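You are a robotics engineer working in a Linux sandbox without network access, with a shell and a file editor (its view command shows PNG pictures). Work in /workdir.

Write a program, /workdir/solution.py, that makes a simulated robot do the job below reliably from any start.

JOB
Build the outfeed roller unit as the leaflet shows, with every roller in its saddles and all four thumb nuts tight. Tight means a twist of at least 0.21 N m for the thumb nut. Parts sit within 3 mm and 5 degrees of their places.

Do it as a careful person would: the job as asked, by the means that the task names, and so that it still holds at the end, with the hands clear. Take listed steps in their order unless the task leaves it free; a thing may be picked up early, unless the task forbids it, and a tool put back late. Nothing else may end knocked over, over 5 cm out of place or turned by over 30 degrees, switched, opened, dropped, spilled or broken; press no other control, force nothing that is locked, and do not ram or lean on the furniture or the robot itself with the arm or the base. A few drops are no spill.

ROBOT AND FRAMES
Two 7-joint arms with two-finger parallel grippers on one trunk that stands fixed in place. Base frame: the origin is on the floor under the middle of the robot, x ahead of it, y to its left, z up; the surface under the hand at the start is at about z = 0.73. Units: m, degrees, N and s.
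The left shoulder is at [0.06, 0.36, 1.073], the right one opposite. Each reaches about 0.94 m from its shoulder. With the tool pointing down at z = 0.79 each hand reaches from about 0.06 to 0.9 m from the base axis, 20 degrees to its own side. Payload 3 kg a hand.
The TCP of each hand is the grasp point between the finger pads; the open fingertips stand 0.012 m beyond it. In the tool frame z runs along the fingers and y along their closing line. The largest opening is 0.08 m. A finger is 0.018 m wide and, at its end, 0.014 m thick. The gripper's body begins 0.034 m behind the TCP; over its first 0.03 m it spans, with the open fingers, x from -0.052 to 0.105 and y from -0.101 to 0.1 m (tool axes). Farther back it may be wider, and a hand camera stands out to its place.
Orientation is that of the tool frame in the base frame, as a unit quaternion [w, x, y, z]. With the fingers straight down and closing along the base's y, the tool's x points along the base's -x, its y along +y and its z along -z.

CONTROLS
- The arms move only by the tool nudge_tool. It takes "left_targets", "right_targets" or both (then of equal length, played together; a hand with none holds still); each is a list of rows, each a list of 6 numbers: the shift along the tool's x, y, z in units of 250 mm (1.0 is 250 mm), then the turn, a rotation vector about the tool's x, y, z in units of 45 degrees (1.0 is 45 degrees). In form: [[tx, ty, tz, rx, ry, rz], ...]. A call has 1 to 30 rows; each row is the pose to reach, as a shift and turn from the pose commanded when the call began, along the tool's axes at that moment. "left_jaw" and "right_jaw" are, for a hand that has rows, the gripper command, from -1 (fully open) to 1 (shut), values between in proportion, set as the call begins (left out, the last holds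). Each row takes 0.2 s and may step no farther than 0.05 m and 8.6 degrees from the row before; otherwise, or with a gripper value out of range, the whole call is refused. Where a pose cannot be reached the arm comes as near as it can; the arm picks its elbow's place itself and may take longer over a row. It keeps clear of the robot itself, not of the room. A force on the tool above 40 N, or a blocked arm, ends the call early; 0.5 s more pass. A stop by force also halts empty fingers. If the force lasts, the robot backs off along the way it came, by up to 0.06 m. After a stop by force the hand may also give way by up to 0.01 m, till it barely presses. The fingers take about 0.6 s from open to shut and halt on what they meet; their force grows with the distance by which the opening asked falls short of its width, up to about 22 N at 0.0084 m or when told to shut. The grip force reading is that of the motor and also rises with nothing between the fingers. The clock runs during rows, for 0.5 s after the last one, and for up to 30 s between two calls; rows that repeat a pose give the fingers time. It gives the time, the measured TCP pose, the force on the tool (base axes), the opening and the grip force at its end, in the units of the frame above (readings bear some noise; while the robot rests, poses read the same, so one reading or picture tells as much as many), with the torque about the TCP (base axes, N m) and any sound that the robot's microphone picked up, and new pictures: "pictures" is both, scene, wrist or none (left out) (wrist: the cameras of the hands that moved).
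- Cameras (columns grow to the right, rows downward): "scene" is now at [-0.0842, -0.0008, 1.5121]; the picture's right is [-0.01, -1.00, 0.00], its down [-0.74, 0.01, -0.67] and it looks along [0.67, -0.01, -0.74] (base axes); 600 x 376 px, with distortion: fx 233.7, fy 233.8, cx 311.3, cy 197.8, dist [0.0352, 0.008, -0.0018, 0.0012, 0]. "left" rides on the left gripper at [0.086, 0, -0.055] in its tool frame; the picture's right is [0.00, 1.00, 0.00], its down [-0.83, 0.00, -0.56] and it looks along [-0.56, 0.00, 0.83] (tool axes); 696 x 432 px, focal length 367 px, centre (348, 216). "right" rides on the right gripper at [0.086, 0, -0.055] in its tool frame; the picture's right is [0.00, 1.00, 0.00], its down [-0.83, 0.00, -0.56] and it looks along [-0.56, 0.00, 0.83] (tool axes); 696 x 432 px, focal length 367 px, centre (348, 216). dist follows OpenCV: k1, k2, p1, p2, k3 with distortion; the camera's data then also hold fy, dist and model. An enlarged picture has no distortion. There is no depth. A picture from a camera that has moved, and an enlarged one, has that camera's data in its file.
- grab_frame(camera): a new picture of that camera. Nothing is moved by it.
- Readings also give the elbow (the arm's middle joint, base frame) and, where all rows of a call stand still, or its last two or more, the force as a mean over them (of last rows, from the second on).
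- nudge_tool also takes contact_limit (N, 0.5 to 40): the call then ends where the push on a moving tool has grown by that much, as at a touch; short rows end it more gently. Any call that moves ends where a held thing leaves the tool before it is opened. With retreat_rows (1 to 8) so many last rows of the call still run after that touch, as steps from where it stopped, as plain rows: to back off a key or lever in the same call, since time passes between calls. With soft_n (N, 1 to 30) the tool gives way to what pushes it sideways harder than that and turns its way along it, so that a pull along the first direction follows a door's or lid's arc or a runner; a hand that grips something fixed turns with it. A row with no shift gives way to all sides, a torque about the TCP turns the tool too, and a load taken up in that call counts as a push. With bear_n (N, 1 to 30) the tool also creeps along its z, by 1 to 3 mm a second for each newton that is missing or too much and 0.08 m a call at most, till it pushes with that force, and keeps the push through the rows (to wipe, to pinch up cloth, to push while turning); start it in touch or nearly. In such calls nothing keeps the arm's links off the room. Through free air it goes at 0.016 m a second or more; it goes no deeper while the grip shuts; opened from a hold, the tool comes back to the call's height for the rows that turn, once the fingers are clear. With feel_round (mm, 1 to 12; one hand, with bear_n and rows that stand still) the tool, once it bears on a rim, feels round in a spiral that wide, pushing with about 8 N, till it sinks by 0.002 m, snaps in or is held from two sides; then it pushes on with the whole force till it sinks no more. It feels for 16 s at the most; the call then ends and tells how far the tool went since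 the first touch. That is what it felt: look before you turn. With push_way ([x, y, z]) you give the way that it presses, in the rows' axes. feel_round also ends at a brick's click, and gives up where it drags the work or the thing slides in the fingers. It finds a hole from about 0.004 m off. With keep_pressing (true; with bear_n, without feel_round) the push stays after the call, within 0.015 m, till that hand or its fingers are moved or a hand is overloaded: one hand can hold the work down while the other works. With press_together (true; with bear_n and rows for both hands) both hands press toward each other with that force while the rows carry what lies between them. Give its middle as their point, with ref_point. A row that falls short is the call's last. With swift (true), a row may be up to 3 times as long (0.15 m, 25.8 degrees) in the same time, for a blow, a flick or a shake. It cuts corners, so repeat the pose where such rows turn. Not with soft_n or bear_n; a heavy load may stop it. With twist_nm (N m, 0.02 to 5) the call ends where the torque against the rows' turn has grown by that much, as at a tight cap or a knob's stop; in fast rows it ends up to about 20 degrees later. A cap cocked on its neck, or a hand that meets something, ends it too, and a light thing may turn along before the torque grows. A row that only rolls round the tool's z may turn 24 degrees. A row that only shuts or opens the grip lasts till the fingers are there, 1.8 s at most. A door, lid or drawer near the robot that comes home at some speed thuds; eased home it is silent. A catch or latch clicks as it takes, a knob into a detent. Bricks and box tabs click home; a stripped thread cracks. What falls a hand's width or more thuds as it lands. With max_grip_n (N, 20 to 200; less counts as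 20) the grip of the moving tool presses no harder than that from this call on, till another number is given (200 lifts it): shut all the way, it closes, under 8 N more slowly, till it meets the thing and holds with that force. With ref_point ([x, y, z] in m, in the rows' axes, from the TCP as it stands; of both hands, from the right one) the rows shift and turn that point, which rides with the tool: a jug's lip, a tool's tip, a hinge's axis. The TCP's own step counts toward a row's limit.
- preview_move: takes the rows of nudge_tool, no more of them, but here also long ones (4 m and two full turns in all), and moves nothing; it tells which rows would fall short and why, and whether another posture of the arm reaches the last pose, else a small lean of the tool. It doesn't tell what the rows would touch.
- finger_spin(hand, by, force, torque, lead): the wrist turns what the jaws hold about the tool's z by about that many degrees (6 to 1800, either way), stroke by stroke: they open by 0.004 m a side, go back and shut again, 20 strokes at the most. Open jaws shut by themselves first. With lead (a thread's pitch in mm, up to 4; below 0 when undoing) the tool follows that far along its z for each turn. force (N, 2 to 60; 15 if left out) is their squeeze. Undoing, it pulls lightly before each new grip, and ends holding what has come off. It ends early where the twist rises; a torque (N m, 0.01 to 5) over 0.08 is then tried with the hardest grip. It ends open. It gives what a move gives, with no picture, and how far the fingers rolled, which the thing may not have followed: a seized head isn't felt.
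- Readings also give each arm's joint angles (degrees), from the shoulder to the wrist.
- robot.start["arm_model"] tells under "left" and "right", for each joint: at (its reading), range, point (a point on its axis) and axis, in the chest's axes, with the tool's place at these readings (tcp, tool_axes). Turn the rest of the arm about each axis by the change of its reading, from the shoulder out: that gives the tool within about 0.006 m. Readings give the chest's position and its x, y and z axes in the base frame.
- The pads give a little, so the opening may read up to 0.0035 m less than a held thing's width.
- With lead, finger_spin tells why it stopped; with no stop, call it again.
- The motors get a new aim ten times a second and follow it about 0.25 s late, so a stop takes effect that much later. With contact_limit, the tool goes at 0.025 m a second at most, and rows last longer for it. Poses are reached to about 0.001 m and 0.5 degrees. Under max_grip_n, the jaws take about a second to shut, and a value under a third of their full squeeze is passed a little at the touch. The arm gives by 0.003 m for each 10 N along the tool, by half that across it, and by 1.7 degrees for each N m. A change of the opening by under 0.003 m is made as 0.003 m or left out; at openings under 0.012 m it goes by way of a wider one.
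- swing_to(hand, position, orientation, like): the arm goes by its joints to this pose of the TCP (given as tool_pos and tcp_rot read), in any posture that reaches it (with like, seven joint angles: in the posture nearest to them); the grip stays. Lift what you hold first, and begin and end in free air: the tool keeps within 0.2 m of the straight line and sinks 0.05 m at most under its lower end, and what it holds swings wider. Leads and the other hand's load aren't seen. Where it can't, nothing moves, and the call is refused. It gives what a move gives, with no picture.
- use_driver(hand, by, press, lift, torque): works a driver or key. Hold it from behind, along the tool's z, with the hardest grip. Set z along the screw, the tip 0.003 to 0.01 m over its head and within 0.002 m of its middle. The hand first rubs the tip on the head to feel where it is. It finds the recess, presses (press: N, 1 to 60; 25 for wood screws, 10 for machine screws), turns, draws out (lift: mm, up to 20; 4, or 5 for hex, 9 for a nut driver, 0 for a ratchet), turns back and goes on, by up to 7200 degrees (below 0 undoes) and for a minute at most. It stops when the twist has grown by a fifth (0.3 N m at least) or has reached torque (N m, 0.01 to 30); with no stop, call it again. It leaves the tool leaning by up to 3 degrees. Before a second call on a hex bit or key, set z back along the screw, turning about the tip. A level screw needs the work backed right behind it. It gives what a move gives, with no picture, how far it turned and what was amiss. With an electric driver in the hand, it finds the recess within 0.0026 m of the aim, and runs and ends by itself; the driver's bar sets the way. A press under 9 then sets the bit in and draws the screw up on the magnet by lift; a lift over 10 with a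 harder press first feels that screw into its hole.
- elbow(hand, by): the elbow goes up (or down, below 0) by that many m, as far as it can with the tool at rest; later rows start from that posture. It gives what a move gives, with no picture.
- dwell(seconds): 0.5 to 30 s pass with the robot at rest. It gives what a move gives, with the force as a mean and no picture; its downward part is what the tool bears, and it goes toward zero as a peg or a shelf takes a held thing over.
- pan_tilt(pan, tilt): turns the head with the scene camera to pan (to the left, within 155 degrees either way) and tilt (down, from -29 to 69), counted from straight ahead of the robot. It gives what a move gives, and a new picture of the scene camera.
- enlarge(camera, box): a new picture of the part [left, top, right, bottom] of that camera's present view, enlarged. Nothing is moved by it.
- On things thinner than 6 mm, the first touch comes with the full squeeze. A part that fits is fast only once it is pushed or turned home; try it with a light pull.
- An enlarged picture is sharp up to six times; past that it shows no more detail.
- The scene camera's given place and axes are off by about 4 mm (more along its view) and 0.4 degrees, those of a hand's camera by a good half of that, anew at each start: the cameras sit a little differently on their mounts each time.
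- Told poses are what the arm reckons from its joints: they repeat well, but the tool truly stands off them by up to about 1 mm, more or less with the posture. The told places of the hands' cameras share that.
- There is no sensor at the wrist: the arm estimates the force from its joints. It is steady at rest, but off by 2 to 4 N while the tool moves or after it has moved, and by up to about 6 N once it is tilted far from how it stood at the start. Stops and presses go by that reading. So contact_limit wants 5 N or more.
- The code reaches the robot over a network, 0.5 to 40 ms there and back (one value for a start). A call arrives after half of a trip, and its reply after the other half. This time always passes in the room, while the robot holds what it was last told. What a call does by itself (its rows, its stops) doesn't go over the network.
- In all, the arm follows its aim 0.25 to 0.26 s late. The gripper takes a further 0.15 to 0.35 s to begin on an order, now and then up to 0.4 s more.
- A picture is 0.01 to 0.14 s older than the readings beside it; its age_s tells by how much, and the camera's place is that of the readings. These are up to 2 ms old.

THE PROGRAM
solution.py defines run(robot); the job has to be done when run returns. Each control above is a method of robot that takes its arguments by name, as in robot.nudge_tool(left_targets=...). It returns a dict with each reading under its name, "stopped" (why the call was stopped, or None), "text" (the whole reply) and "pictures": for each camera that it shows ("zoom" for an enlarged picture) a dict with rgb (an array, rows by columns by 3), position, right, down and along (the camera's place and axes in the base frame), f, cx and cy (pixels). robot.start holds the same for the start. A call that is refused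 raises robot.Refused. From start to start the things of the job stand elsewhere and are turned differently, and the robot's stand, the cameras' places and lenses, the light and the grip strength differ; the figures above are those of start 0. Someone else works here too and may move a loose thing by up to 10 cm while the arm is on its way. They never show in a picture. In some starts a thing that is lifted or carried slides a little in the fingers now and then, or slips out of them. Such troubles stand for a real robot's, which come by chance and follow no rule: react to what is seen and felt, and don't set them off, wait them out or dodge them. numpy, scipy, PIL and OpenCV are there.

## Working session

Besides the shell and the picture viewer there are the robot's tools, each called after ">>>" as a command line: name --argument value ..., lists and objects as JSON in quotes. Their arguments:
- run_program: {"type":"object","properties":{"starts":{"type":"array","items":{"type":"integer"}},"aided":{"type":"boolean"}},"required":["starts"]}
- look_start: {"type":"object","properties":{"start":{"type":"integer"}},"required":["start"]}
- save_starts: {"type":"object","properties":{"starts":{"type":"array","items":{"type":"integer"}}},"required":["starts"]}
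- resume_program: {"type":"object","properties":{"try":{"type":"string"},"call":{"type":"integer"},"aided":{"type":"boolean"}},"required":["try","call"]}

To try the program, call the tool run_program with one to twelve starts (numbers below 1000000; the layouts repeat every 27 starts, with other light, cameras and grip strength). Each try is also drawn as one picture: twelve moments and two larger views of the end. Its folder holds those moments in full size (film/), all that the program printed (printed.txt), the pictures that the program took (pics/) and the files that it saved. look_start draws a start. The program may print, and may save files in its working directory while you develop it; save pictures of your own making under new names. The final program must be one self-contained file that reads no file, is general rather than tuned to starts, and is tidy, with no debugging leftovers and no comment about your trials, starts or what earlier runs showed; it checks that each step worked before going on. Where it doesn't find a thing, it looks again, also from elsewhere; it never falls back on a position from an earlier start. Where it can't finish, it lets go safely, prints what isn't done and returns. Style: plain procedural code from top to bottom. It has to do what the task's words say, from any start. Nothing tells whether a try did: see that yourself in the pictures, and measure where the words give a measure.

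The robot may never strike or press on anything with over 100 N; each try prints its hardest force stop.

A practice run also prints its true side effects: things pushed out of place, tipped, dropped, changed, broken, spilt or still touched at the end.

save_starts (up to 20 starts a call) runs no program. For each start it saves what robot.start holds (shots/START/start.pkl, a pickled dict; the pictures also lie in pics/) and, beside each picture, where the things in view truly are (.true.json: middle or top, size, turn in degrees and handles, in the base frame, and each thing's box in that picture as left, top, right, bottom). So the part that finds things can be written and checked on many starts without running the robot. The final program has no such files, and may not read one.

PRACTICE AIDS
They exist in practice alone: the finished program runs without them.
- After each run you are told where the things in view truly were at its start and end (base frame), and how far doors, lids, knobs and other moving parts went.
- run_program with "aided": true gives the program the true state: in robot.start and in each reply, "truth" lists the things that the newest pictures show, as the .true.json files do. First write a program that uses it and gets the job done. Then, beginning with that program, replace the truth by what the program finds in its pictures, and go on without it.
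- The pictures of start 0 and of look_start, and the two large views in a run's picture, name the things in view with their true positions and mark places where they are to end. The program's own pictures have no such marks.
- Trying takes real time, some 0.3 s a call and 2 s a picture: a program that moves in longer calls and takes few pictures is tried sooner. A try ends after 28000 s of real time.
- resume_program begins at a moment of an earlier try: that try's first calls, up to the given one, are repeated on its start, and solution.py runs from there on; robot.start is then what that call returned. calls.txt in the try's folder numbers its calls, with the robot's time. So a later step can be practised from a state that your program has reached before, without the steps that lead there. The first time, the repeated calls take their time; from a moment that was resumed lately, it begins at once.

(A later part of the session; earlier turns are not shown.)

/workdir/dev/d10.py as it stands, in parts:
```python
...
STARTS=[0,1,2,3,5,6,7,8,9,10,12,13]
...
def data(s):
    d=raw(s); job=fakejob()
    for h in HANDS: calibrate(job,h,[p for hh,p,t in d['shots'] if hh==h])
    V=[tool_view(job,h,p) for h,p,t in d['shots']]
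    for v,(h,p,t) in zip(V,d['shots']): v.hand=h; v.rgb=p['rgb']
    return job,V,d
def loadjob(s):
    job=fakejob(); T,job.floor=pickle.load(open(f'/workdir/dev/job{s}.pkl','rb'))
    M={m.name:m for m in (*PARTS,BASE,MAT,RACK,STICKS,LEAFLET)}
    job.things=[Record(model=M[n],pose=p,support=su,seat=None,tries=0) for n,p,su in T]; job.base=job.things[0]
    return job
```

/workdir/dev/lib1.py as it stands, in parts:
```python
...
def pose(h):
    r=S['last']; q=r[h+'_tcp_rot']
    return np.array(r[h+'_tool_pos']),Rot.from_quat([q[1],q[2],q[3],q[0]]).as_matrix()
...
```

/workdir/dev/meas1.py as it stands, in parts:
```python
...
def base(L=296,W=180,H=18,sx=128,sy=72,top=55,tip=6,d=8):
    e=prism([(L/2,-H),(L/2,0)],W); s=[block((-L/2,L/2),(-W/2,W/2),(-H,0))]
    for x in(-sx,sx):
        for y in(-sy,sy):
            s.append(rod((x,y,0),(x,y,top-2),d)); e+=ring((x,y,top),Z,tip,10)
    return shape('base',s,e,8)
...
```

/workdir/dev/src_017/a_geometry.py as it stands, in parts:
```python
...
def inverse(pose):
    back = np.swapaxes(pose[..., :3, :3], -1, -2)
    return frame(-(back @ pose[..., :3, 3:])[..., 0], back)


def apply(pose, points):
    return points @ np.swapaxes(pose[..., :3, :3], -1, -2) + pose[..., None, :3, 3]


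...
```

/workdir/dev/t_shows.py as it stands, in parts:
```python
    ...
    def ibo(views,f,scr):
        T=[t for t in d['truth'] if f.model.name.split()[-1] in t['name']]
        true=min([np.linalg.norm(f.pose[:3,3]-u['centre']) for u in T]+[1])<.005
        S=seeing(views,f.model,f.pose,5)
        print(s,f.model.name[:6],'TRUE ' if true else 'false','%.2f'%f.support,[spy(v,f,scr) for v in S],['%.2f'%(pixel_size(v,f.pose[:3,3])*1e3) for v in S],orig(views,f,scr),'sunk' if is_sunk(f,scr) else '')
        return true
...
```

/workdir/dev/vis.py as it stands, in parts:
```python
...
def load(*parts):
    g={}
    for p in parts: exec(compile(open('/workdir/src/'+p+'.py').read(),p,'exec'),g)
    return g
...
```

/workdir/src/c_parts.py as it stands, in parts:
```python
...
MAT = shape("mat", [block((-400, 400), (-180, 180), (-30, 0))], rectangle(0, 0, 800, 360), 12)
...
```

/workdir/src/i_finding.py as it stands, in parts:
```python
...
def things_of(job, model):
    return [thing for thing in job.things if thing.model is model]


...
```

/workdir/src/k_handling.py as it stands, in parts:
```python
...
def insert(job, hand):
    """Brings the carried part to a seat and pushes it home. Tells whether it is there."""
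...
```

```bash
cd /workdir && cat src/k_handling.py src/l_job.py
```

```text
# ---------------------------------------------------------------- handling the parts

TWIST = 0.32


def beside(job, hand, pose, height, model):
    """A pose over this one, to its side and towards the end of a long part, for a second view."""
    ahead = 0.02 + model.size[0] / 4
    poses = raised(pose @ frame([(ahead, -0.045, 0), (ahead, 0.045, 0), (0, -0.045, 0), (0, 0.045, 0), (0, 0, 0)]), height)
    return poses[np.argmin(np.minimum(strain(job, hand, poses), 50) + (0, 0, 5, 5, 20))]


def is_holding(job, hand, part):
    return abs(opening(job, hand) - part.width + MM) < 3 * MM


def measure_load(job, hand, view):
    """Measures how the carried part sits in the fingers: as it was gripped, unless it has clearly slid since.
    Tells whether it is held and could be made out."""
    if not is_holding(job, hand, job.load):
        return False
    part, views = job.load, [in_tool_frame(view)]
    screens = [Record(model=thing.model, pose=inverse(view.tool) @ thing.pose) for thing in job.things]
    pivot = inverse(part.gripped)[:3, 3] * X
    how = dict(screens=screens, tolerance=0.3 * MM, reaches=(2, 1.2, 0.8, 0.5, 0.4), prior=part.gripped, pivot=pivot)
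    found = best_fit(views, part.model, [part.held], trust=(0.4, 0.2, 0.4, 0.3, 2 if part.model.outline else 1, 0.15), **how)
    moved = distance(found.pose @ frame(pivot), part.gripped @ frame(pivot)) > 2 * MM
    if found.support < 0.6 or moved:
        slides = grid((0, -4, 4), (0,), (0, -4, 4, 8)) * MM
        tips = turns(Y, np.array([0, -1, 1]) * (4 if part.model.outline else 14))
        middle = (part.held @ frame(pivot))[:3, 3]
        starts = combined(frame(middle + slides), frame(rotation=tips)) @ shifted(part.held, -middle)
        slid = best_fit(views, part.model, starts, trust=(4, 0.2, 6, 0.3, 15, 0.15), **how)
        if slid.support > max(found.support + (-0.02 if moved else 0.12), 0.48):
            found, part.gripped = slid, slid.pose
    if found.support > 0.3:
        part.held = found.pose
    return found.support > 0.3


def carrying_view(job, hand):
    """Measures the carried part, and gives the view without it; None if the part couldn't be measured."""
    view = snap(job, hand)
    if not measure_load(job, hand, view):
        return None
    job.load.pose = view.tool @ job.load.held
    return masked_view(view, bodies_of([job.load]))


def look_closely(job, part, plan):
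    """Measures a part from beside and from over a planned grip. Tells whether it lies loose where it was thought to."""
    expected = part.pose
    views = [look_from(job, plan.hand, pose)
             for pose in (beside(job, plan.hand, plan.pose, 0.09, part.model), raised(plan.pose, 0.04))]
    return (find_again(job, views, part) and part.seat is None and distance(part.pose, expected) < 0.012
            and shows(views[-1], part, others_than(job, part)))


def take(job, part, plan):
    """Grips a part and lifts it. Tells whether it is held."""
    hand = plan.hand
    if not travel(job, hand, raised(plan.pose, 0.03), plan.opening):
        return False
    move(job, hand, plan.pose, contact_limit=8)
    if distance(tool_pose(job, hand), plan.pose) < 2.5 * MM:
        set_jaws(job, hand, 0)
        part.held = part.gripped = shifted(plan.held, (inverse(tool_pose(job, hand)) @ plan.pose)[:3, 3] * (1, 0, 1))
        part.width, part.origin = plan.width, plan.pose @ plan.held
        if is_holding(job, hand, part):
            job.things, job.load = others_than(job, part), part
        else:
            set_jaws(job, hand, plan.opening)
    move(job, hand, raised(plan.pose, 0.04))
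    return job.load is part


def let_go(job, hand):
    """Opens the fingers, rises, and looks where the part has come to lie."""
    part, pose = job.load, tool_pose(job, hand)
    set_jaws(job, hand, part.width + leeway_at(relief(job), pose, part.width))
    part.pose, job.load = pose @ part.held, None
    job.things.append(part)
    check(job, hand, part)


def check(job, hand, part):
    """Rises from a part and measures it from two sides. Tells whether it is in a seat."""
    pose = tool_pose(job, hand)
    move(job, hand, raised(pose, 0.04))
    views = [look_from(job, hand, pose) for pose in (raised(pose, 0.04), beside(job, hand, pose, 0.08, part.model))]
    if distance(pose, job.base.pose) < 0.19:
        measure_unit(job, [masked_view(view, bodies_of([part])) for view in views])
    return find_again(job, views, part) and part.seat is not None


def set_down(job, hand):
    """Sets the carried part down on a free place; if it has slipped out, notes where to seek it."""
    for _ in range(4):
        goal = plan_rest(job, hand)
        if opening(job, hand) < 5 * MM or travel(job, hand, raised(goal, 0.02), clearance=0.01):
            break
    if opening(job, hand) > 5 * MM:
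        move(job, hand, raised(goal, 0.004), raised(goal, -0.001), contact_limit=7)
    if opening(job, hand) > 5 * MM:
        let_go(job, hand)
    else:
        job.load, job.last_seen = None, tool_pose(job, hand)[:3, 3]


def seat_as_seen(job, view, place):
    """Where the carried part is to go. A saddle goes by its rail, which has play on the studs."""
    seat = job.base.pose @ place
    if job.load.model is not SADDLE:
        return seat
    rail = min(things_of(job, RAIL), key=lambda rail: distance(rail.pose, seat))
    seen = best_fit([view], RAIL, [rail.pose], others_than(job, rail), reaches=(1.5, 1, 0.7), trust=(0.6, 0.6, 0.2, 0.1, 0.1, 0.2))
    return seen.pose @ inverse(rail.pose) @ seat


def go_round(job, hand):
    """Presses the tool down a little and takes it round in a level spiral, outwards and back."""
    radii = np.minimum(1.5 + np.arange(27) / 6, np.arange(26, -1, -1) / 1.2) * MM
    move(job, hand, *shifted(raised(tool_pose(job, hand), -2.5 * MM), radii[:, None] * np.tile(spokes(Z, 9), (3, 1))))


def sway(job, hand, pivot):
    """Swings the tool to and fro about a stud, sinking a little meanwhile."""
    angles = np.sin(np.arange(1, 25) * np.pi / 6) * np.repeat((1.0, 1.6), 12)
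    swings = frame(pivot - np.outer(np.linspace(0.5, 2.5, 24), Z * MM), turn(Z, angles)) @ frame(-pivot)
    move(job, hand, *(swings @ tool_pose(job, hand)))


def caught_ends(job, hand, seat):
    """The holes of the carried strip, and which of them stand on the tips of their studs."""
    holes = apply(tool_pose(job, hand) @ job.load.held, np.outer((-128, 128), X * MM))
    return holes, holes[:, 2] > seat[2, 3] + job.load.model.entry - 3.5 * MM


def thread(job, hand, seat):
    """Lowers a strip just onto its studs and seeks those that it misses, for pushed on with one end caught it would jam.
    Tells whether both are in."""
    for _ in range(4):
        move(job, hand, raised(seat @ inverse(job.load.held), job.load.model.entry - 6 * MM), contact_limit=10)
        if not carrying_view(job, hand):
            return False
        holes, caught = caught_ends(job, hand, seat)
        if not caught.any():
            return True
        if caught.all():
            go_round(job, hand)
        else:
            sway(job, hand, holes[caught.argmin()])
    return False


def push_home(job, hand, seat, depth):
    """Lowers the carried part by that depth into its seat. If it is caught on a rim, it feels round for the way in."""
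    part = job.load
    move(job, hand, raised(seat @ inverse(part.held), depth + 0.004))
    if part.model in STRIPS and not thread(job, hand, seat):
        return
    goal = seat @ inverse(part.held)
    height = (tool_pose(job, hand) - goal)[2, 3]
    move(job, hand, raised(goal, height - MM), raised(goal, -0.7 * MM), contact_limit=10)
    if part.model in (SADDLE, ROLLER) and abs((tool_pose(job, hand) - goal)[2, 3] - depth) < 4.5 * MM:
        down = (-tool_pose(job, hand)[2, :3]).tolist()
        note(job, job.robot.nudge_tool(**{hand + "_targets": [[0] * 6] * 2}, bear_n=10, feel_round=3, push_way=down))


def aim(job, hand, place):
    """Carries the part over a place in the unit, looking from the side and from there. Gives the seat as seen, or None."""
    part = job.load
    lookout = beside(job, hand, job.base.pose @ place @ inverse(part.held), part.model.entry + 0.06, part.model)
    far = carrying_view(job, hand) if travel(job, hand, lookout, clearance=0.015) else None
    if not far:
        return None
    measure_unit(job, [far])
    over = raised(job.base.pose @ place @ inverse(part.held), part.model.entry + 0.012)
    near = carrying_view(job, hand) if travel(job, hand, over) else None
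    if not near or plan_seat(job, hand) is None:
        return None
    job.base.seen = measure_unit(job, [far, near])
    return seat_as_seen(job, near, place) if job.base.seen else None


def insert(job, hand):
    """Brings the carried part to a seat and pushes it home. Tells whether it is there."""
    part, model = job.load, job.load.model
    rest = 7.3 * MM * (model is NUT)
    for _ in range(3):
        place = plan_seat(job, hand) if carrying_view(job, hand) else None
        seat = None if place is None else aim(job, hand, place)
        if seat is None:
            return False
        push_home(job, hand, raised(seat, rest), model.entry - rest)
        carrying_view(job, hand)
        across, up, angle = misfit(model, tool_pose(job, hand) @ part.held, raised(seat, rest))
        down = (up < model.entry / MM / 2 and not caught_ends(job, hand, seat)[1].any()) if model in STRIPS else up < 3
        if is_holding(job, hand, part) and down and across < 4.5 and angle < 6:
            return True
        move(job, hand, raised(tool_pose(job, hand), model.entry + 0.02 - up * MM))
    return False


def spin(job, hand):
    """Spins the nut between the fingers on. Tells whether the twist rose to the torque wanted."""
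    reply = note(job, job.robot.finger_spin(hand=hand, by=1800, force=15, torque=TWIST, lead=1.25))
    return "torque asked" in (reply["stopped"] or "")


def tighten(job, nut):
    """Goes on spinning a nut, taking it anew each time, till it is seen to be down and felt to be tight."""
    for _ in range(6):
        poses = frame(raised(nut.pose, 0.0098)[:3, 3], tool_turn(np.arange(0, 360, 15)))
        hand = job.hand = min(HANDS, key=lambda hand: strain(job, hand, poses).min() + (hand != job.hand))
        goal = poses[np.argmin(strain(job, hand, poses))]
        if not travel(job, hand, raised(goal, 0.025), 0.044) or not move(job, hand, goal, contact_limit=8):
            continue
        resisted = spin(job, hand)
        if not check(job, hand, nut):
            return
        nut.tight = resisted and misfit(NUT, nut.pose, job.base.pose @ NUT.seats[nut.seat])[1] < 1.2
        if nut.tight:
            return


def fit_part(job, part):
    """One try to bring a part nearer to its seat."""
    part.tries += 1
    rough = plan_grip(job, part, HANDS)
    if rough is None:
        return
    hand = job.hand = rough.hand
    plan = plan_grip(job, part, [hand]) if look_closely(job, part, rough) else None
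    job.tried.append((plan or rough).pose)
    if plan is None or not take(job, part, plan):
        return
    if not insert(job, hand):
        set_down(job, hand)
    elif part.model is not NUT:
        let_go(job, hand)
    else:
        spin(job, hand)
        let_go(job, hand)
        if part.seat is not None:
            tighten(job, part)


# ---------------------------------------------------------------- the job

def new_job(robot):
    """All that the program knows, as it stands at the start."""
    start = robot.start
    job = Record(robot=robot, readings=dict(start), things=[], tried=[], base=None, load=None, last_seen=None, floor=TABLE,
                 hand="right", chance=np.random.default_rng(0), shoulders={}, mounts={}, corrections={}, shots={}, lenses={})
    for hand in HANDS:
        job.shoulders[hand] = np.add(start["arm_model"][hand]["point"][0], start["chest position"])
        job.mounts[hand] = inverse(tool_pose(job, hand)) @ camera_pose(start["pictures"][hand])
        job.corrections[hand], job.shots[hand] = np.eye(4), []
        job.lenses[hand] = in_tool_frame(tool_view(job, hand, start["pictures"][hand]))
    return job


def fit_all(job, model):
    """Seats all parts of a kind, the nearest first, but those last that give trouble. Tells whether that worked."""
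    searches = 0
    for _ in range(12 + 6 * model.count):
        if not job.base.seen and not survey(job, job.base.pose[:3, 3]):
            break
        if job.last_seen is not None:
            search_near(job, model)
        if not free_seats(job, model):
            break
        if all(part.tries >= 6 for part in loose_parts(job, model)):
            if searches == 4:
                break
            searches += 1
            search(job, model)
        if loose_parts(job, model):
            fit_part(job, min(loose_parts(job, model), key=lambda part: (part.tries // 3, distance(part.pose, job.base.pose))))
    return not free_seats(job, model)


def build(job):
    """Goes through the leaflet's steps, as far as they succeed."""
    middle = overview(job)
    if not survey(job, middle) and not survey(job, middle, 0.33, 0.6):
        return
    for model in PARTS:
        if not fit_all(job, model):
            return
    for nut in things_of(job, NUT):
        if not nut.tight:
            tighten(job, nut)


def clear_hands(job):
    """Sets down what is still held, and takes both arms away from the work."""
    for hand in (job.hand, other_hand(job.hand)):
        try:
            if job.load is not None:
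                set_down(job, hand)
            park(job, hand)
        except (job.robot.Refused, Stuck) as trouble:
            print(f"The {hand} hand may not be clear: {trouble}")
            job.load = None


def report(job):
    missing = [f"{len(free_seats(job, model))} x {model.name} not in place" for model in PARTS if free_seats(job, model)]
    missing += ["a thumb nut not tight" for nut in things_of(job, NUT) if nut.seat is not None and not nut.tight]
    print("Not done: " + ", ".join(missing) if missing else "The roller unit is built and its thumb nuts are tight.")


def run(robot):
    job = new_job(robot)
    try:
        for hand in HANDS:
            park(job, hand)
            calibrate(job, hand, [doubled_picture(job, hand)])
        build(job)
    except (robot.Refused, Stuck) as trouble:
        print("Stopped:", trouble)
    clear_hands(job)
    report(job)
```

```bash
cd /workdir && cat > dev/t_mat.py <<'EOF'
import sys; sys.path.insert(0,'/workdir/dev')
from d10 import *
np.set_printoptions(precision=3,suppress=True,linewidth=200)
for s in STARTS:
    job=loadjob(s); d=pickle.load(open(f'/workdir/runs/010_start{s}/data.pkl','rb'))
    print(s,'base',np.round(job.base.pose[:3,3]*1e3),'yaw %.1f'%np.degrees(np.arctan2(job.base.pose[1,0],job.base.pose[0,0])),end=' ')
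    for m in things_of(job,MAT):
        print('mat',np.round(m.pose[:3,3]*1e3),'yaw %.1f'%np.degrees(np.arctan2(m.pose[1,0],m.pose[0,0])),'%.2f'%m.support, 'nuts', [np.round(apply(inverse(m.pose),np.array([t['centre']]))[0]*1e3).astype(int).tolist() for t in d['truth'] if 'nut' in t['name']])
print(sorted({t['name'] for t in d['truth']}))
EOF
./py dev/t_mat.py
```

```text
0 base [668.  60. 757.] yaw 89.9 mat [660.  60. 738.] yaw 89.9 0.77 nuts [[-50, 199, -1]]
1 base [567.  60. 756.] yaw 89.9 mat [559.  60. 738.] yaw 89.9 0.78 nuts []
2 base [717.  61. 758.] yaw 90.1 mat [709.  60. 740.] yaw 90.1 0.75 nuts []
3 base [718. -90. 756.] yaw 89.9 mat [710. -88. 738.] yaw 89.9 0.72 nuts []
5 base [667.  59. 756.] yaw 90.0 mat [659.  60. 738.] yaw 90.0 0.81 nuts [[-415, -83, -3]]
6 base [618. 109. 758.] yaw 90.1 mat [609. 109. 739.] yaw 90.1 0.80 nuts []
7 base [668.  60. 758.] yaw 90.0 mat [660.  59. 738.] yaw 90.0 0.82 nuts [[-192, -72, 8]]
8 base [618. -39. 757.] yaw 89.9 mat [611. -39. 739.] yaw 90.0 0.75 nuts []
9 base [568. -39. 758.] yaw 90.0 mat [560. -39. 739.] yaw 90.0 0.83 nuts []
10 base [718. -39. 757.] yaw 90.0 mat [710. -41. 739.] yaw 90.1 0.76 nuts []
12 base [617.  10. 756.] yaw 90.1 mat [609.  10. 737.] yaw 90.1 0.75 nuts []
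13 base [667.  60. 759.] yaw 90.1 mat [660.  61. 740.] yaw 89.9 0.74 nuts []
['keeper strip', 'nylon saddle', 'side rail', 'steel roller']
```

```bash
cd /workdir && sed -i "s|'sunk' if is_sunk(f,scr) else '')|'sunk' if is_sunk(f,scr) else '', [np.round((inverse(m.pose)@f.pose)[:3,3]*1e3) for m in things_of(job,MAT)], np.round(f.pose[2]*[1,1,1,1e3],2))|" dev/t_shows.py && ./py dev/t_shows.py 3 | grep -E "thumb|saddle TRUE" | head -14; ls runs/010_start3/; ls runs | tail -20
```

```text
3 thumb  false 0.73 [0.69, 0.66, 0.71, 0.5, 0.6] ['0.46', '0.48', '0.51', '0.54', '0.59'] True sunk [array([-262.,   23.,    3.])] [  0.02  -0.     1.   743.74]
3 thumb  false 0.77 [0.69, 0.66, 0.62, 0.65, 0.58] ['0.46', '0.47', '0.54', '0.55', '0.55'] True sunk [array([-256.,   74.,    3.])] [ -0.02  -0.02   1.   744.3 ]
3 thumb  false 0.74 [0.65, 0.67, 0.66, 0.58, 0.46] ['0.48', '0.49', '0.49', '0.60', '0.61'] True sunk [array([-187.,  -17.,    4.])] [  0.03  -0.01   1.   743.7 ]
3 thumb  false 0.70 [0.67, 0.68, 0.29, 0.55] ['0.51', '0.55', '0.58', '0.67'] True sunk [array([-336., -198.,   -8.])] [ -0.02  -0.01   1.   733.4 ]
3 thumb  false 0.73 [0.69, 0.66, 0.71, 0.5, 0.6] ['0.46', '0.48', '0.51', '0.54', '0.59'] True sunk [array([-262.,   23.,    3.])] [  0.02  -0.     1.   743.74]
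3 thumb  false 0.77 [0.69, 0.66, 0.62, 0.65, 0.58] ['0.46', '0.47', '0.54', '0.55', '0.55'] True sunk [array([-256.,   74.,    3.])] [ -0.02  -0.02   1.   744.3 ]
3 thumb  false 0.74 [0.65, 0.67, 0.66, 0.58, 0.46] ['0.48', '0.49', '0.49', '0.60', '0.61'] True sunk [array([-187.,  -17.,    4.])] [  0.03  -0.01   1.   743.7 ]
3 thumb  false 0.70 [0.67, 0.68, 0.29, 0.55] ['0.51', '0.55', '0.58', '0.67'] True sunk [array([-336., -198.,   -8.])] [ -0.02  -0.01   1.   733.4 ]
3 saddle TRUE  0.70 [0.28, 0.62, 0.66] ['0.48', '0.54', '0.58'] True  [array([-150.,  203.,   -2.])] [ -0.02   1.     0.01 738.24]
3 saddle TRUE  0.67 [0.5, 0.59, 0.51, 0.56] ['0.53', '0.54', '0.59', '0.68'] True  [array([-12., 205.,  -1.])] [ -0.04   1.     0.06 737.77]
3 saddle TRUE  0.69 [0.67, 0.45, 0.63] ['0.49', '0.51', '0.56'] True  [array([-428., -102.,   -7.])] [  0.01   1.     0.01 735.8 ]
3 saddle TRUE  0.79 [0.77, 0.76, 0.69, 0.6, 0.69] ['0.46', '0.48', '0.51', '0.56', '0.58'] True sunk [array([-203.,   44.,    7.])] [  0.    -0.01   1.   747.53]
3 saddle TRUE  0.73 [0.65, 0.64, 0.63, 0.56] ['0.49', '0.50', '0.53', '0.59'] True  [array([-296.,  199.,   -5.])] [ -0.01   1.     0.04 736.68]
3 saddle TRUE  0.75 [0.69, 0.73, 0.69, 0.48, 0.25] ['0.45', '0.48', '0.51', '0.59', '0.61'] True sunk [array([-242.,  166.,    8.])] [  0.     0.01   1.   748.76]
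calls.txt
data.pkl
film
film.png
pics
printed.txt
solution.py
015_start2
015_start3
015_start8
016_start2
017_start1
017_start10
017_start13
017_start5
018_start10
019_start10
020_start2
020_start5
021_start2
021_start5
022_start2
022_start5
023_start27
023_start31
023_start33
023_start36
```

```bash
cd /workdir && grep -n -A14 "^def is_possible" runs/023_start27/solution.py && grep -n "^MAT" runs/023_start27/solution.py && grep -n -A16 "^def identify" runs/023_start27/solution.py && cat src/j_planning.py
```

```text
945:def is_possible(job, part):
946-    """Tells whether a part can be where it seems: at a free seat, or neither in the air nor inside anything else."""
947-    seats = job.base.pose @ part.model.seats[free_seats(job, part.model)]
948-    if part.seat is not None or np.any(distance(seats, part.pose) < 0.01):
949-        return True
950-    points = apply(part.pose, np.r_[part.model.points, 0.5 * part.model.points])
951-    if not part.model.outline and height_over(cv2.dilate(relief(job, part).fine, np.ones((9, 9))), points) > 6 * MM:
952-        return False
953-    return points[:, 2].min() > job.floor - 4 * MM and all(
954-        inside(other.model, apply(inverse(other.pose), points), -3.2 * MM).mean() < 0.1
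955-        and distance(other.pose, part.pose) > 0.01 for other in others_than(job, part))
956-
957-
958-def misfit(model, pose, goal):
959-    """How far a part's pose is from a goal: across and upwards in mm, and in degrees, its symmetries aside."""
242:MAT = shape("mat", [block((-400, 400), (-180, 180), (-9, 0))], rectangle(0, 0, 800, 360), 12)
566:def identify(views, model, seed, screens):
567-    """The thing that fits best near a seed, whichever way it lies; None where the views don't show that place."""
568-    views = seeing(views, model, seed, 4)
569-    starts = likely_poses(views, model, seed)
570-    if len(views) < 2 or not starts:
571-        return None
572-    rough = best_fit(views, model, starts, screens, reaches=(3, 2, 1.2))
573-    if not model.outline and rough.support > 0.35 and distance(rough.pose, seed) > 4 * MM:
574-        starts = likely_poses(views, model, frame(rough.pose[:3, 3], seed[:3, :3]))
575-        rough = best_fit(views, model, starts + [rough.pose], screens, reaches=(3, 2, 1.2))
576-    return best_fit(views, model, [rough.pose], screens, reaches=(1.2, 0.8, 0.6))
577-
578-
579-def has_tint(views, thing):
580-    """Tells whether a long part shows its colour along its middle."""
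581-    if not thing.model.outline or not any(thing.model.tint):
582-        return True


# ---------------------------------------------------------------- choosing grips and places

PAD = grid(np.arange(-7.5, 8, 1.5), (0,), np.arange(-4.5, 12, 1.5)) * MM
LEEWAYS = np.array([7, 11, 17, 25]) * MM
PITCHES = np.arange(-30, 41, 1.5)
SLACK = combined(turns(Z, (0, -12, 12, -24, 24)), np.r_[[np.eye(3)], turns(X, (-14, 14)), turns(Y, (-14, 14))])


def grips_on(model, holds):
    """The ways to hold a part: tool poses in its frame, the widths held, and costs that grow as less of the pads bears."""
    poses, widths, costs = [], [], []
    for middle, across, width, deepest in holds:
        square = frame(np.multiply(middle, MM), np.c_[np.cross(across, np.roll(across, 1)), across, np.roll(across, 1)])
        offsets = grid((0, -4, 4), (0,), [-depth for depth in (3, 5.5, 8, 10, 12.5, 15) if depth <= deepest]) * MM
        grips = combined(square @ frame(rotation=turns(Y, np.arange(0, 360, 7.5))), frame(offsets))
        bearing = np.min([inside(model, apply(grips, PAD + side * (width / 2 - 1.5) * MM * Y)).mean(-1) for side in (-1, 1)], axis=0)
        for grip, share in zip(grips[bearing > 0.15], bearing[bearing > 0.15]):
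            poses.append(grip)
            widths.append(width * MM)
            costs.append(0.6 / share + abs((inverse(grip) @ square)[0, 3]) / 0.005)
    return np.array(poses), np.array(widths), np.array(costs)


def tool_costs(job, hand, maps, poses, widths, least_room):
    """What it costs to put the tool at these poses; infinite where it is out of reach or lacks room."""
    costs = np.where(lean_of(poses) < 56, 0, np.inf)
    costs[costs == 0] = strain(job, hand, poses[costs == 0])
    usable = np.isfinite(costs)
    room = headroom(job, hand, maps, poses[usable], np.broadcast_to(widths, costs.shape)[usable])
    costs[usable] += np.where(room > least_room, np.exp(-np.maximum(room, 0) / (2 * MM)), np.inf)
    return costs


def leeway_at(maps, poses, widths):
    """How much wider than these widths the fingers can open."""
    return LEEWAYS[np.cumprod([finger_room(maps, poses, widths + more) > 0 for more in LEEWAYS[1:]], axis=0).sum(0)]


def seat_places(job, model):
    """The free seats, each in all the ways that a part fits it."""
    return combined(model.seats[free_seats(job, model)], frame(rotation=model.symmetries))


def seating_costs(job, hand, maps, model, grips, widths, least_room):
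    """The cost of each place in the free seats for each grip. Nothing may lie on the seat; a nut has to lie on the
    tool's axis, to be spun; and a rail held by its end hangs too loosely."""
    places = job.base.pose @ seat_places(job, model)
    costs = tool_costs(job, hand, maps, places[:, None] @ grips, widths + LEEWAYS[0], least_room)
    costs[height_over(maps.fine, places[:, None, :3, 3] + 6 * MM * spokes(Z, 4)) < -3 * MM] = np.inf
    if model is NUT:
        costs[:, (lean_of(grips) > 4) | (np.linalg.norm(inverse(grips)[:, :2, 3], axis=1) > 1.3 * MM)] = np.inf
    if model is RAIL:
        costs[:, abs(grips[:, 0, 3]) > 0.1] = np.inf
    return costs


def landing_costs(model, grips):
    """The cost of setting a part down, for each grip and pitch of the tool: it grows with the quarter turns that the
    part still lacks to stand upright, and with the angle by which it drops onto a face."""
    ups = np.einsum("sij,gjk,pk->gpsi", model.symmetries, grips[:, :3, :3], tool_turn(0, PITCHES)[:, 2], optimize=True)
    drop, quarters = arc(abs(ups).max((2, 3))), np.round(arc(ups[..., 2].max(2)) / 90)
    slope = 90 - arc(abs(ups[:, :, 0, 0])) if model.outline else 0
    too_far = np.maximum(drop - 23, 0) + np.maximum(slope - 1.5, 0)
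    return 18 * quarters + (drop / 15) ** 2 + 10 * too_far + (PITCHES / 25) ** 2


def best_grip(job, part, hand, holds, slack, maps):
    """The best of these holds, taken askew by any of these turns, such that the part can go to a seat or else be set
    down in a handier way. Grips that were tried at this place before are shunned."""
    model = part.model
    ground = cv2.erode(relief(job, part).fine, np.ones((11, 11)))
    gap = np.clip(height_over(ground, apply(part.pose, np.r_[model.corners, model.points])), -2.5 * MM, 3 * MM)
    near = Record(fine=maps.fine + gap, coarse=maps.coarse + gap)
    grips, widths, weakness = grips_on(model, holds)
    alike = model.symmetries[::3 if len(slack) > 1 and model is NUT else 1]
    poses = frame(part.pose[:3, 3], combined(slack, part.pose[:3, :3] @ alike))[:, None] @ grips
    costs = tool_costs(job, hand, near, poses, widths + LEEWAYS[0], 0)
    usable = np.isfinite(costs)
    if not usable.any():
        return []
    costs[usable] += 0.02 / leeway_at(near, poses[usable], np.broadcast_to(widths, costs.shape)[usable])
    costs += np.repeat((angle_of(slack) / 9) ** 2 + 3 * (len(slack) > 1), len(alike))[:, None]
    for tried in job.tried:
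        if distance(tried, part.pose) < 0.1 and distance(tried, poses[usable]).min() < 0.01:
            costs += 4 * np.exp(-(angle_of(tried[:3, :3].T @ poses[..., :3, :3]) / 18) ** 2)
    (usable,) = np.nonzero(usable.any(0))
    onward = np.minimum(seating_costs(job, hand, relief(job, part), model, grips[usable], widths[usable], 0.3 * MM).min(0),
                        7 + landing_costs(model, grips[usable]).min(1))
    total = costs.min(0)[usable] + weakness[usable] + onward
    best = usable[total.argmin()]
    pose = poses[costs[:, best].argmin(), best]
    return [Record(hand=hand, pose=pose, held=inverse(grips[best]), width=widths[best],
                   opening=widths[best] + leeway_at(near, pose, widths[best]), cost=total.min() + 0.3 * (hand != job.hand))]


def plan_grip(job, part, hands):
    """The best way to take a part, or None. If need be, a rail is taken by an end, and a small part a little askew."""
    holds, maps = part.model.holds, relief(job, part)
    plans = [plan for hand in hands for plan in best_grip(job, part, hand, holds, SLACK[:1], maps)]
    if all(plan.cost > 16 for plan in plans):
        if part.model is RAIL:
            maps.fine = np.maximum(maps.fine, relief(job).fine - 2.5 * MM)
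            plans += [plan for hand in hands for plan in best_grip(job, part, hand, END_HOLDS, SLACK[:1], maps)]
        elif not part.model.outline:
            plans += [plan for hand in hands for plan in best_grip(job, part, hand, holds, SLACK[1:], maps)]
    return min(plans, key=lambda plan: plan.cost, default=None)


def plan_seat(job, hand):
    """The seat for the carried part and its place there, in the base's frame; None if no seat can be reached."""
    part = job.load
    costs = seating_costs(job, hand, relief(job), part.model, inverse(part.held)[None], np.array([part.width]), -1.5 * MM)[:, 0]
    costs += 1.5 * part.tries * job.chance.random(len(costs))
    return seat_places(job, part.model)[costs.argmin()] if np.isfinite(costs.min()) else None


def plan_rest(job, hand):
    """The tool's pose to set the carried part down: on a level place with room around it, within reach of a hand that
    also reaches a free seat, and if it lies on its side, then with its top towards the robot."""
    part, maps, count = job.load, relief(job), 4000
    landing = landing_costs(part.model, inverse(part.held)[None])[0]
    choice = job.chance.choice(np.flatnonzero(landing < landing.min() + 5), count)
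    yaws = job.chance.normal(90 * job.chance.integers(0, 4, count), 8 if part.model.outline else 25)
    places = frame(apply(job.base.pose, job.chance.uniform((-0.37, -0.16, 0), (0.37, 0.16, 0), (count, 3))),
                   tool_turn(yaws, PITCHES[choice]) @ part.held[:3, :3])
    body = apply(places, np.r_[part.model.corners, part.model.points[::3], 0.5 * part.model.corners])
    poses = raised(places, -height_over(maps.fine, body)) @ inverse(part.held)
    costs = landing[choice] + 4 * places[:, 0, 2] + tool_costs(job, hand, maps, poses, part.width + LEEWAYS[0], 0)
    for margin, bump, cost in ((3, 2.5, 100), (14, 2.5, 6), (28, 2.5, 4), (55, 45, 6)):
        square = np.ones((2 * margin + 1,) * 2)
        level = heights_at(cv2.dilate(maps.fine, square), body).max(1) - heights_at(cv2.erode(maps.fine, square), body).min(1)
        costs += cost * (level > bump * MM)
    upright = frame((poses @ part.held)[:, :3, 3], tool_turn())
    seats = job.base.pose @ seat_places(job, part.model)
    onward = [np.minimum(strain(job, either, upright), 20)
              + 100 * max(distance(seats, frame(job.shoulders[either])).min(initial=2) - 0.8, 0) for either in HANDS]
    costs += np.min(onward, axis=0) + 0.1 * np.max(onward, axis=0) + 4 * distance(poses, tool_pose(job, hand))
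    return poses[costs.argmin()] if costs.min() < 95 else part.origin @ inverse(part.held)
```

```bash
cd /workdir && cat src/a_geometry.py src/f_motion.py src/g_room.py src/h_looking.py
```

```text
import itertools

import cv2
import numpy as np
from scipy.spatial.transform import Rotation

MM = 0.001
X, Y, Z = np.eye(3)


class Record:
    """A few named values."""

    def __init__(self, **values):
        vars(self).update(values)


# ---------------------------------------------------------------- poses (4 x 4 matrices)

def unit(vector):
    return vector / np.maximum(np.linalg.norm(vector, axis=-1, keepdims=True), 1e-12)


def rotation_by(vector):
    angle, cross = np.linalg.norm(vector, axis=-1)[..., None, None], np.cross(np.eye(3), unit(vector)[..., None, :])
    return np.eye(3) + np.sin(angle) * cross + (1 - np.cos(angle)) * cross @ cross


def turn(axis, degrees):
    return rotation_by(np.multiply.outer(np.radians(degrees), axis))


def arc(cosine):
    return np.degrees(np.arccos(np.clip(cosine, -1, 1)))


def angle_of(rotation):
    return arc((np.trace(rotation, axis1=-2, axis2=-1) - 1) / 2)


def frame(place=(0, 0, 0), rotation=np.eye(3)):
    place, rotation = np.asarray(place, float), np.asarray(rotation)
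    pose = np.zeros(np.broadcast_shapes(place.shape[:-1], rotation.shape[:-2]) + (4, 4))
    pose[..., :3, :3], pose[..., :3, 3], pose[..., 3, 3] = rotation, place, 1
    return pose


def inverse(pose):
    back = np.swapaxes(pose[..., :3, :3], -1, -2)
    return frame(-(back @ pose[..., :3, 3:])[..., 0], back)


def apply(pose, points):
    return points @ np.swapaxes(pose[..., :3, :3], -1, -2) + pose[..., None, :3, 3]


def shifted(pose, shift):
    return frame(shift) @ pose


def raised(pose, height):
    return shifted(pose, np.multiply.outer(height, Z))


def distance(first, second):
    return np.linalg.norm(first[..., :3, 3] - second[..., :3, 3], axis=-1)


def levelled(pose):
    return frame(pose[:3, 3], turn(Z, np.degrees(np.arctan2(pose[1, 0], pose[0, 0]))))


def squared(pose):
    """The pose turned a little, so that the axis which is nearest to upright stands so."""
    axis = pose[:3, np.argmax(abs(pose[2, :3]))]
    return frame(pose[:3, 3], rotation_by(np.cross(axis, Z) * np.sign(axis[2])) @ pose[:3, :3])


def grid(*axes):
    return np.array(list(itertools.product(*axes)), float)


# ---------------------------------------------------------------- moving the arms

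HANDS = ("left", "right")
SIDE = {"left": 1, "right": -1}
DOWN = np.diag([-1.0, 1.0, -1.0])
FULL_OPENING = 0.08


class Stuck(Exception):
    """An arm can't be got out of the way."""


def other_hand(hand):
    return HANDS[hand == "left"]


def note(job, reply):
    job.readings.update(reply)
    return reply


def tool_pose(job, hand):
    w, x, y, z = job.readings[hand + "_tcp_rot"]
    return frame(job.readings[hand + "_tool_pos"], Rotation.from_quat([x, y, z, w]).as_matrix())


def opening(job, hand):
    return job.readings[hand + "_grip_width"]


def tool_turn(yaw=0, pitch=0):
    """Fingers down, with the camera towards the robot at yaw 0; pitch lifts the camera's side."""
    return turn(Z, yaw) @ DOWN @ turn(Y, pitch)


def between(start, end, step=0.045, swing=8.0):
    """The poses that lead from one pose to another in steps of at most that many metres and degrees."""
    shift, twist = (end - start)[:3, 3], Rotation.from_matrix(end[:3, :3] @ start[:3, :3].T).as_rotvec()
    count = int(max(np.linalg.norm(shift) / step, np.degrees(np.linalg.norm(twist)) / swing)) + 1
    shares = np.arange(1, count + 1)[:, None] / count
    return list(frame(start[:3, 3] + shares * shift, rotation_by(shares * twist) @ start[:3, :3]))


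def rows_to(job, hand, poses):
    relative = inverse(tool_pose(job, hand)) @ np.array(poses)
    return np.c_[relative[:, :3, 3] / 0.25, Rotation.from_matrix(relative[:, :3, :3]).as_rotvec(degrees=True) / 45].tolist()


def jaw_order(hand, width):
    return {} if width is None else {hand + "_jaw": float(np.clip(1 - 2 * width / FULL_OPENING, -1, 1))}


def move(job, hand, *goals, width=None, step=0.045, **options):
    """Takes the tool through the goals. Tells whether it got to the last one without a stop."""
    poses = []
    for start, end in zip((tool_pose(job, hand),) + goals, goals):
        poses += between(start, end, step)
    poses.append(poses[-1])
    for part in np.array_split(poses, (len(poses) + 29) // 30):
        rows = {hand + "_targets": rows_to(job, hand, part)}
        reply = note(job, job.robot.nudge_tool(**rows, **jaw_order(hand, width), **options))
        if reply["stopped"] or distance(tool_pose(job, hand), part[-1]) > 6 * MM:
            return False
    return True


def set_jaws(job, hand, width, **options):
    note(job, job.robot.nudge_tool(**{hand + "_targets": [[0] * 6]}, **jaw_order(hand, width), **options))
    return opening(job, hand)


# ---------------------------------------------------------------- reach and room

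WRIST_BACK, WRIST_ASIDE, UPPER_ARM, LOWER_ARM = 0.207, 0.088, 0.3266, 0.3928
FINGER = np.r_[grid((-6, -2, 2, 6), (0, 5, 10, 14.5), (12,)), grid((-9, 9), (0, 5, 10, 14.5), (9, 2, -6)),
               grid((-10, 0, 10), (8, 21), (-15,)), grid((-11, 0, 11), (12, 27), (-25,))] * MM
PALM = np.r_[grid((-21, -7, 7, 21), np.linspace(-98, 98, 15), (-34,)), grid((-30, 30), np.linspace(-98, 98, 15), (-50, -90)),
             grid((-50, -36), (-30, -15, 0, 15, 30), (-35, -75)),
             [(x, y, z) for y in (-12, 0, 12) for x, z in ((45, -62), (60, -62), (76, -60), (95, -47), (108, -68))],
             np.concatenate([48 * spokes(Z, 12) + (0, 0, z) for z in (-115, -150, -190)])] * MM
FOREARM = grid(np.arange(-0.03, 0.25, 0.025), np.arange(-0.1, 0.11, 0.025))


def wrist_of(job, hand, poses):
    fingers = poses[..., :3, 2]
    behind = poses[..., :3, 3] - WRIST_BACK * fingers
    return behind + WRIST_ASIDE * unit(np.cross(fingers, np.cross(job.shoulders[hand] - behind, fingers)))


def lean_of(poses):
    return arc(-poses[..., 2, 2])


def posture(job, hand, poses):
    """Roughly the joint angles at which an arm, with its elbow up, holds the tool at these poses."""
    out = wrist_of(job, hand, poses) - job.shoulders[hand]
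    stretch, out = np.linalg.norm(out, axis=-1), unit(out)
    at_shoulder, at_wrist = (arc((near ** 2 + stretch ** 2 - far ** 2) / (2 * near * stretch))
                             for near, far in ((UPPER_ARM, LOWER_ARM), (LOWER_ARM, UPPER_ARM)))
    heading = -SIDE[hand] * np.degrees(np.arctan2(out[..., 1], out[..., 0]))
    local = np.einsum("...i,...ij->...j", out, poses[..., :3, :3])
    roll = SIDE[hand] * np.degrees(np.arctan2(-local[..., 1], -local[..., 0]))
    return np.stack([heading, arc(out[..., 2]) - at_shoulder - 14.6, 0 * roll, at_shoulder + at_wrist + 26.7, 0 * roll,
                     arc(local[..., 2]) - at_wrist - 12.1, (roll + 225) % 360 - 225], axis=-1)


def strain(job, hand, poses):
    """How awkward tool poses are for an arm; infinite where it can't take them."""
    stretch, lean = np.linalg.norm(wrist_of(job, hand, poses) - job.shoulders[hand], axis=-1), lean_of(poses)
    joints = posture(job, hand, poses)
    bend, roll = joints[..., 5], abs(joints[..., 6] + 45)
    cost = ((lean / 25) ** 2 + (np.maximum(stretch - 0.68, 0) / 0.018) ** 2 + (np.maximum(roll - 90, 0) / 40) ** 2
            + np.maximum(9 - bend, 0) * lean / 400)
    possible = ((stretch < UPPER_ARM + LOWER_ARM - 2 * MM) & (stretch > 0.27) & (roll < 148) & (bend > -25) & (lean < 56)
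                & (SIDE[hand] * poses[..., 1, 3] > -0.25))
    return np.where(possible, cost, np.inf)


def relief(job, without=None):
    """Maps of the height of all that is on the table, in cells of a millimetre: a fine one for the fingers, which
    leaves one thing out, and a coarse one for the rest of the hand."""
    heights = np.full(np.round(np.multiply(CELLS, CELL / MM)).astype(int), job.floor, np.float32)
    for thing in job.things:
        if thing is not without:
            emboss(heights, thing)
    fine = cv2.dilate(heights, np.ones((5, 5)))
    if without in job.things:
        emboss(heights, without)
    return Record(fine=fine, coarse=cv2.dilate(heights, np.ones((17, 17))))


def emboss(heights, thing):
    for solid in (moved_solid(solid, thing.pose) for solid in thing.model.solids):
        cells = (solid.corners[:, :2] - CORNER) / MM
        low, high = (np.clip(ends, 0, heights.shape).astype(int) for ends in (cells.min(0), cells.max(0) + 2))
        x, y = (CORNER[i] + np.arange(low[i], high[i]) * MM for i in (0, 1))
        upward = solid.normals[:, 2] + 1e-6
        levels = (solid.offsets - x[:, None, None] * solid.normals[:, 0] - y[:, None] * solid.normals[:, 1]) / upward
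        top, bottom = levels[..., upward > 0].min(-1), levels[..., upward < 0].max(-1)
        part = heights[low[0]:high[0], low[1]:high[1]]
        np.maximum(part, np.where(top > bottom, top, 0), out=part, casting="unsafe")


def heights_at(heights, points):
    cells = np.clip(np.round((points[..., :2] - CORNER) / MM).astype(int), 0, np.subtract(heights.shape, 1))
    return heights[cells[..., 0], cells[..., 1]]


def height_over(heights, points):
    return (points[..., 2] - heights_at(heights, points)).min(-1)


def finger_room(maps, poses, widths):
    one = FINGER + np.multiply.outer(np.divide(widths, 2), Y)[..., None, :]
    return height_over(maps.fine, apply(poses, np.concatenate([one, one * (1, -1, 1)], axis=-2))) - 1.2 * MM


def headroom(job, hand, maps, poses, widths):
    """How far the tool could sink from these poses before fingers, palm or forearm come too near to something."""
    wrist = wrist_of(job, hand, poses)[..., None, :]
    back = unit(job.shoulders[hand] - wrist)
    underside = wrist + FOREARM[:, :1] * back + FOREARM[:, 1:] * unit(np.cross(back, Z)) - 0.06 * Z
    body = np.concatenate([apply(poses, PALM), underside], axis=-2)
    return np.minimum(finger_room(maps, poses, widths), height_over(maps.coarse, body) - 3 * MM)


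def room_for(job, hand, maps, poses, width):
    """The headroom of a hand, together with the part that it carries."""
    room = headroom(job, hand, maps, poses, width)
    if job.load is None:
        return room
    body = np.r_[job.load.model.points, job.load.model.corners]
    return np.minimum(room, height_over(maps.coarse, apply(poses @ job.load.held, body)))


def swing_over(job, hand, goal):
    """Rises and swings the arm over a goal, so high that hand and load pass over all even if they tilt on the way.
    Tells whether it got there."""
    start = tool_pose(job, hand)
    span = 0.1 if job.load is None else max(np.linalg.norm(apply(job.load.held, job.load.model.corners), axis=1).max(), 0.1)
    level = job.floor + 0.17 + span * np.sin(np.radians(min(lean_of(start) + lean_of(goal), 90)))
    if start[2, 3] < level - 0.01:
        move(job, hand, raised(start, level - start[2, 3]))
        if job.readings["stopped"] or tool_pose(job, hand)[2, 3] < level - 0.04:
            return False
    over = raised(goal, max(level - goal[2, 3], 0))
    try:
        note(job, job.robot.swing_to(hand=hand, position=over[:3, 3].tolist(), like=posture(job, hand, over).tolist(),
                                     orientation=np.roll(Rotation.from_matrix(over[:3, :3]).as_quat(), 1).tolist()))
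    except job.robot.Refused:
        job.readings["stopped"] = None
    return distance(tool_pose(job, hand), over) < 0.01


def park(job, hand):
    """Takes an arm to its place of rest. Where no swing leads there, it first goes a part of the way straight."""
    home = frame((0.35, 0.5 * SIDE[hand], 1.05), tool_turn())
    for _ in range(4):
        if distance(tool_pose(job, hand), home) < 0.02 or swing_over(job, hand, home) and move(job, hand, home):
            return
        start = tool_pose(job, hand)
        move(job, hand, raised(start, 0.05), *between(raised(start, 0.05), raised(home, 0.05))[:4])
    raise Stuck(f"the {hand} arm doesn't get to its place of rest")


def travel(job, hand, goal, width=None, clearance=-np.inf):
    """Parks the other arm and goes to a goal, which is raised till it has that clearance. A short way is taken as low
    as things allow, a long one by a swing, if need be from the place of rest. Tells whether it got there."""
    park(job, other_hand(hand))
    start, maps, wide = tool_pose(job, hand), relief(job), max(opening(job, hand), width or 0)
    goal = raised(goal, max(clearance - room_for(job, hand, maps, goal, wide), 0))
    if np.linalg.norm((goal - start)[:2, 3]) < 0.12 and angle_of(start[:3, :3].T @ goal[:3, :3]) < 25:
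        lift = 6 * MM - room_for(job, hand, maps, np.array([start] + between(start, goal, 0.006, 2)), wide).min()
        detour = [raised(start, lift), raised(goal, lift)] if lift > 0 else []
        return move(job, hand, *detour, goal, width=width, step=0.03)
    if not swing_over(job, hand, goal):
        if job.readings["stopped"]:
            return False
        park(job, hand)
        if not swing_over(job, hand, goal):
            return False
    return move(job, hand, goal, width=width, step=0.04)


# ---------------------------------------------------------------- looking

def tool_view(job, hand, picture):
    """A view through a hand's camera, without the fingers, and with the tool's pose at that moment."""
    view = make_view(picture, job.corrections[hand])
    view.tool = view.pose @ inverse(job.mounts[hand] @ job.corrections[hand])
    half = opening(job, hand) / 2 / MM
    finger = [grid((-10.5, 10.5), half + np.array([-1, 16]), (-8, 13)),
              np.r_[grid((-11, 11), half + np.array([5, 17]), (-5,)), grid((-13, 13), half + np.array([11, 30]), (-25, -34))]]
    return masked_view(view, [apply(view.tool, corners * (1, side, 1) * MM) for corners in finger for side in (-1, 1)])


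def in_tool_frame(view):
    return moved_view(view, inverse(view.tool))


def picture_from(job, hand, reply):
    """A hand camera's picture, with its place reckoned from the tool's reading, by which the arm is steered."""
    (picture,) = note(job, reply)["pictures"].values()
    return {**picture, "position": (tool_pose(job, hand) @ job.mounts[hand])[:3, 3]}


def snap(job, hand):
    return tool_view(job, hand, picture_from(job, hand, job.robot.grab_frame(camera=hand)))


def look_from(job, hand, pose):
    """A view from that pose, or from over it, with the empty fingers wide open."""
    travel(job, hand, pose, FULL_OPENING, clearance=0.012)
    if opening(job, hand) < FULL_OPENING - 2 * MM:
        set_jaws(job, hand, FULL_OPENING)
    return snap(job, hand)


def joined(left, right):
    """Two pictures side by side, the second made as bright as the first along the seam."""
    return np.hstack([left, right * np.median((left[:, -1] + 1.0) / (right[:, 0] + 1.0))])


def doubled_picture(job, hand):
    """A picture of twice the camera's resolution, put together from its four enlarged quarters."""
    high, wide = (size // 2 for size in job.lenses[hand].open.shape)
    quarters = [picture_from(job, hand, job.robot.enlarge(camera=hand, box=[left, top, left + wide, top + high]))
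                for top in (0, high) for left in (0, wide)]
    halves = [joined(left["rgb"], right["rgb"]).swapaxes(0, 1) for left, right in (quarters[:2], quarters[2:])]
    return {**quarters[0], "rgb": np.ascontiguousarray(joined(*halves).swapaxes(0, 1).clip(0, 255), np.uint8)}


def calibrate(job, hand, pictures):
    """Finds how a hand's camera really sits, from where its pictures show the open fingers."""
    job.shots[hand] = (job.shots[hand] + pictures)[-8:]
    mount = job.mounts[hand]
    views = [moved_view(view, mount @ inverse(view.pose)) for view in map(make_view, job.shots[hand])]
    starts = frame(grid((-3.5, 0, 3.5), (-3.5, 0, 3.5), (-6, -2, 2, 6)) @ mount[:3, :3].T * MM)
    fingers = best_fit(views, FINGERS, starts, tolerance=0.15 * MM, reaches=(2.5, 1.6, 1, 0.6, 0.4, 0.3),
                       trust=(4, 4, 4, 0.2, 0.2, 0.2), prior=np.eye(4))
    job.corrections[hand] = inverse(mount) @ inverse(fingers.pose) @ mount


def viewpoints(job, points, height, need):
    """Hands and tool poses, at about that height, from which the cameras see each point as often as needed."""
    low, high = points.min(0) - 0.25 * height, points.max(0) + 0.25 * height
    eyes = np.c_[job.chance.uniform(low[:2], high[:2], (2500, 2)), np.full(2500, job.floor + height)]
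    turned = tool_turn(job.chance.uniform(0, 360, 2500), job.chance.uniform(0, 35, 2500))
    maps, offers = relief(job), []
    for hand in HANDS:
        lens = job.lenses[hand]
        poses = frame(eyes - turned @ lens.eye, turned)
        cost = strain(job, hand, poses)
        usable = cost < 4
        usable[usable] = headroom(job, hand, maps, poses[usable], FULL_OPENING) > 0.03
        seen = in_sight(lens, project(lens, apply(inverse(poses[usable]), points))[0])
        seen &= np.linalg.norm(points - eyes[usable, None], axis=-1) < 1.45 * height
        offers += zip([hand] * len(seen), poses[usable], eyes[usable], seen, 1 - 0.03 * cost[usable])
    hands, poses, eyes, seen, worth = (np.array(column) for column in zip(*offers))
    wanted, chosen = np.full(len(points), float(need)), []
    while len(chosen) < 16:
        gain = seen @ np.maximum(wanted, 0) * worth * np.where(hands == job.hand, 1.1, 1)
        if gain.max() < 0.04 * len(points):
            break
        best = gain.argmax()
        chosen.append((str(hands[best]), poses[best]))
        wanted -= seen[best]
        worth = worth * np.clip(np.linalg.norm(eyes - eyes[best], axis=-1) / (0.45 * height), 0, 1)
    return sorted(chosen, key=lambda choice: (choice[0] != job.hand, SIDE[choice[0]] * choice[1][1, 3]))


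def look_over(job, points, height, need):
    """Views of the points from several places; from high up they are taken at double resolution."""
    views = []
    for hand, group in itertools.groupby(viewpoints(job, points, height, need), key=lambda choice: choice[0]):
        job.hand, shots = hand, []
        for _, pose in group:
            if height < 0.25:
                views.append(look_from(job, hand, pose))
            else:
                travel(job, hand, pose, FULL_OPENING)
                shots.append(doubled_picture(job, hand))
        if shots:
            calibrate(job, hand, shots)
            views += [tool_view(job, hand, picture) for picture in shots]
    return views
```

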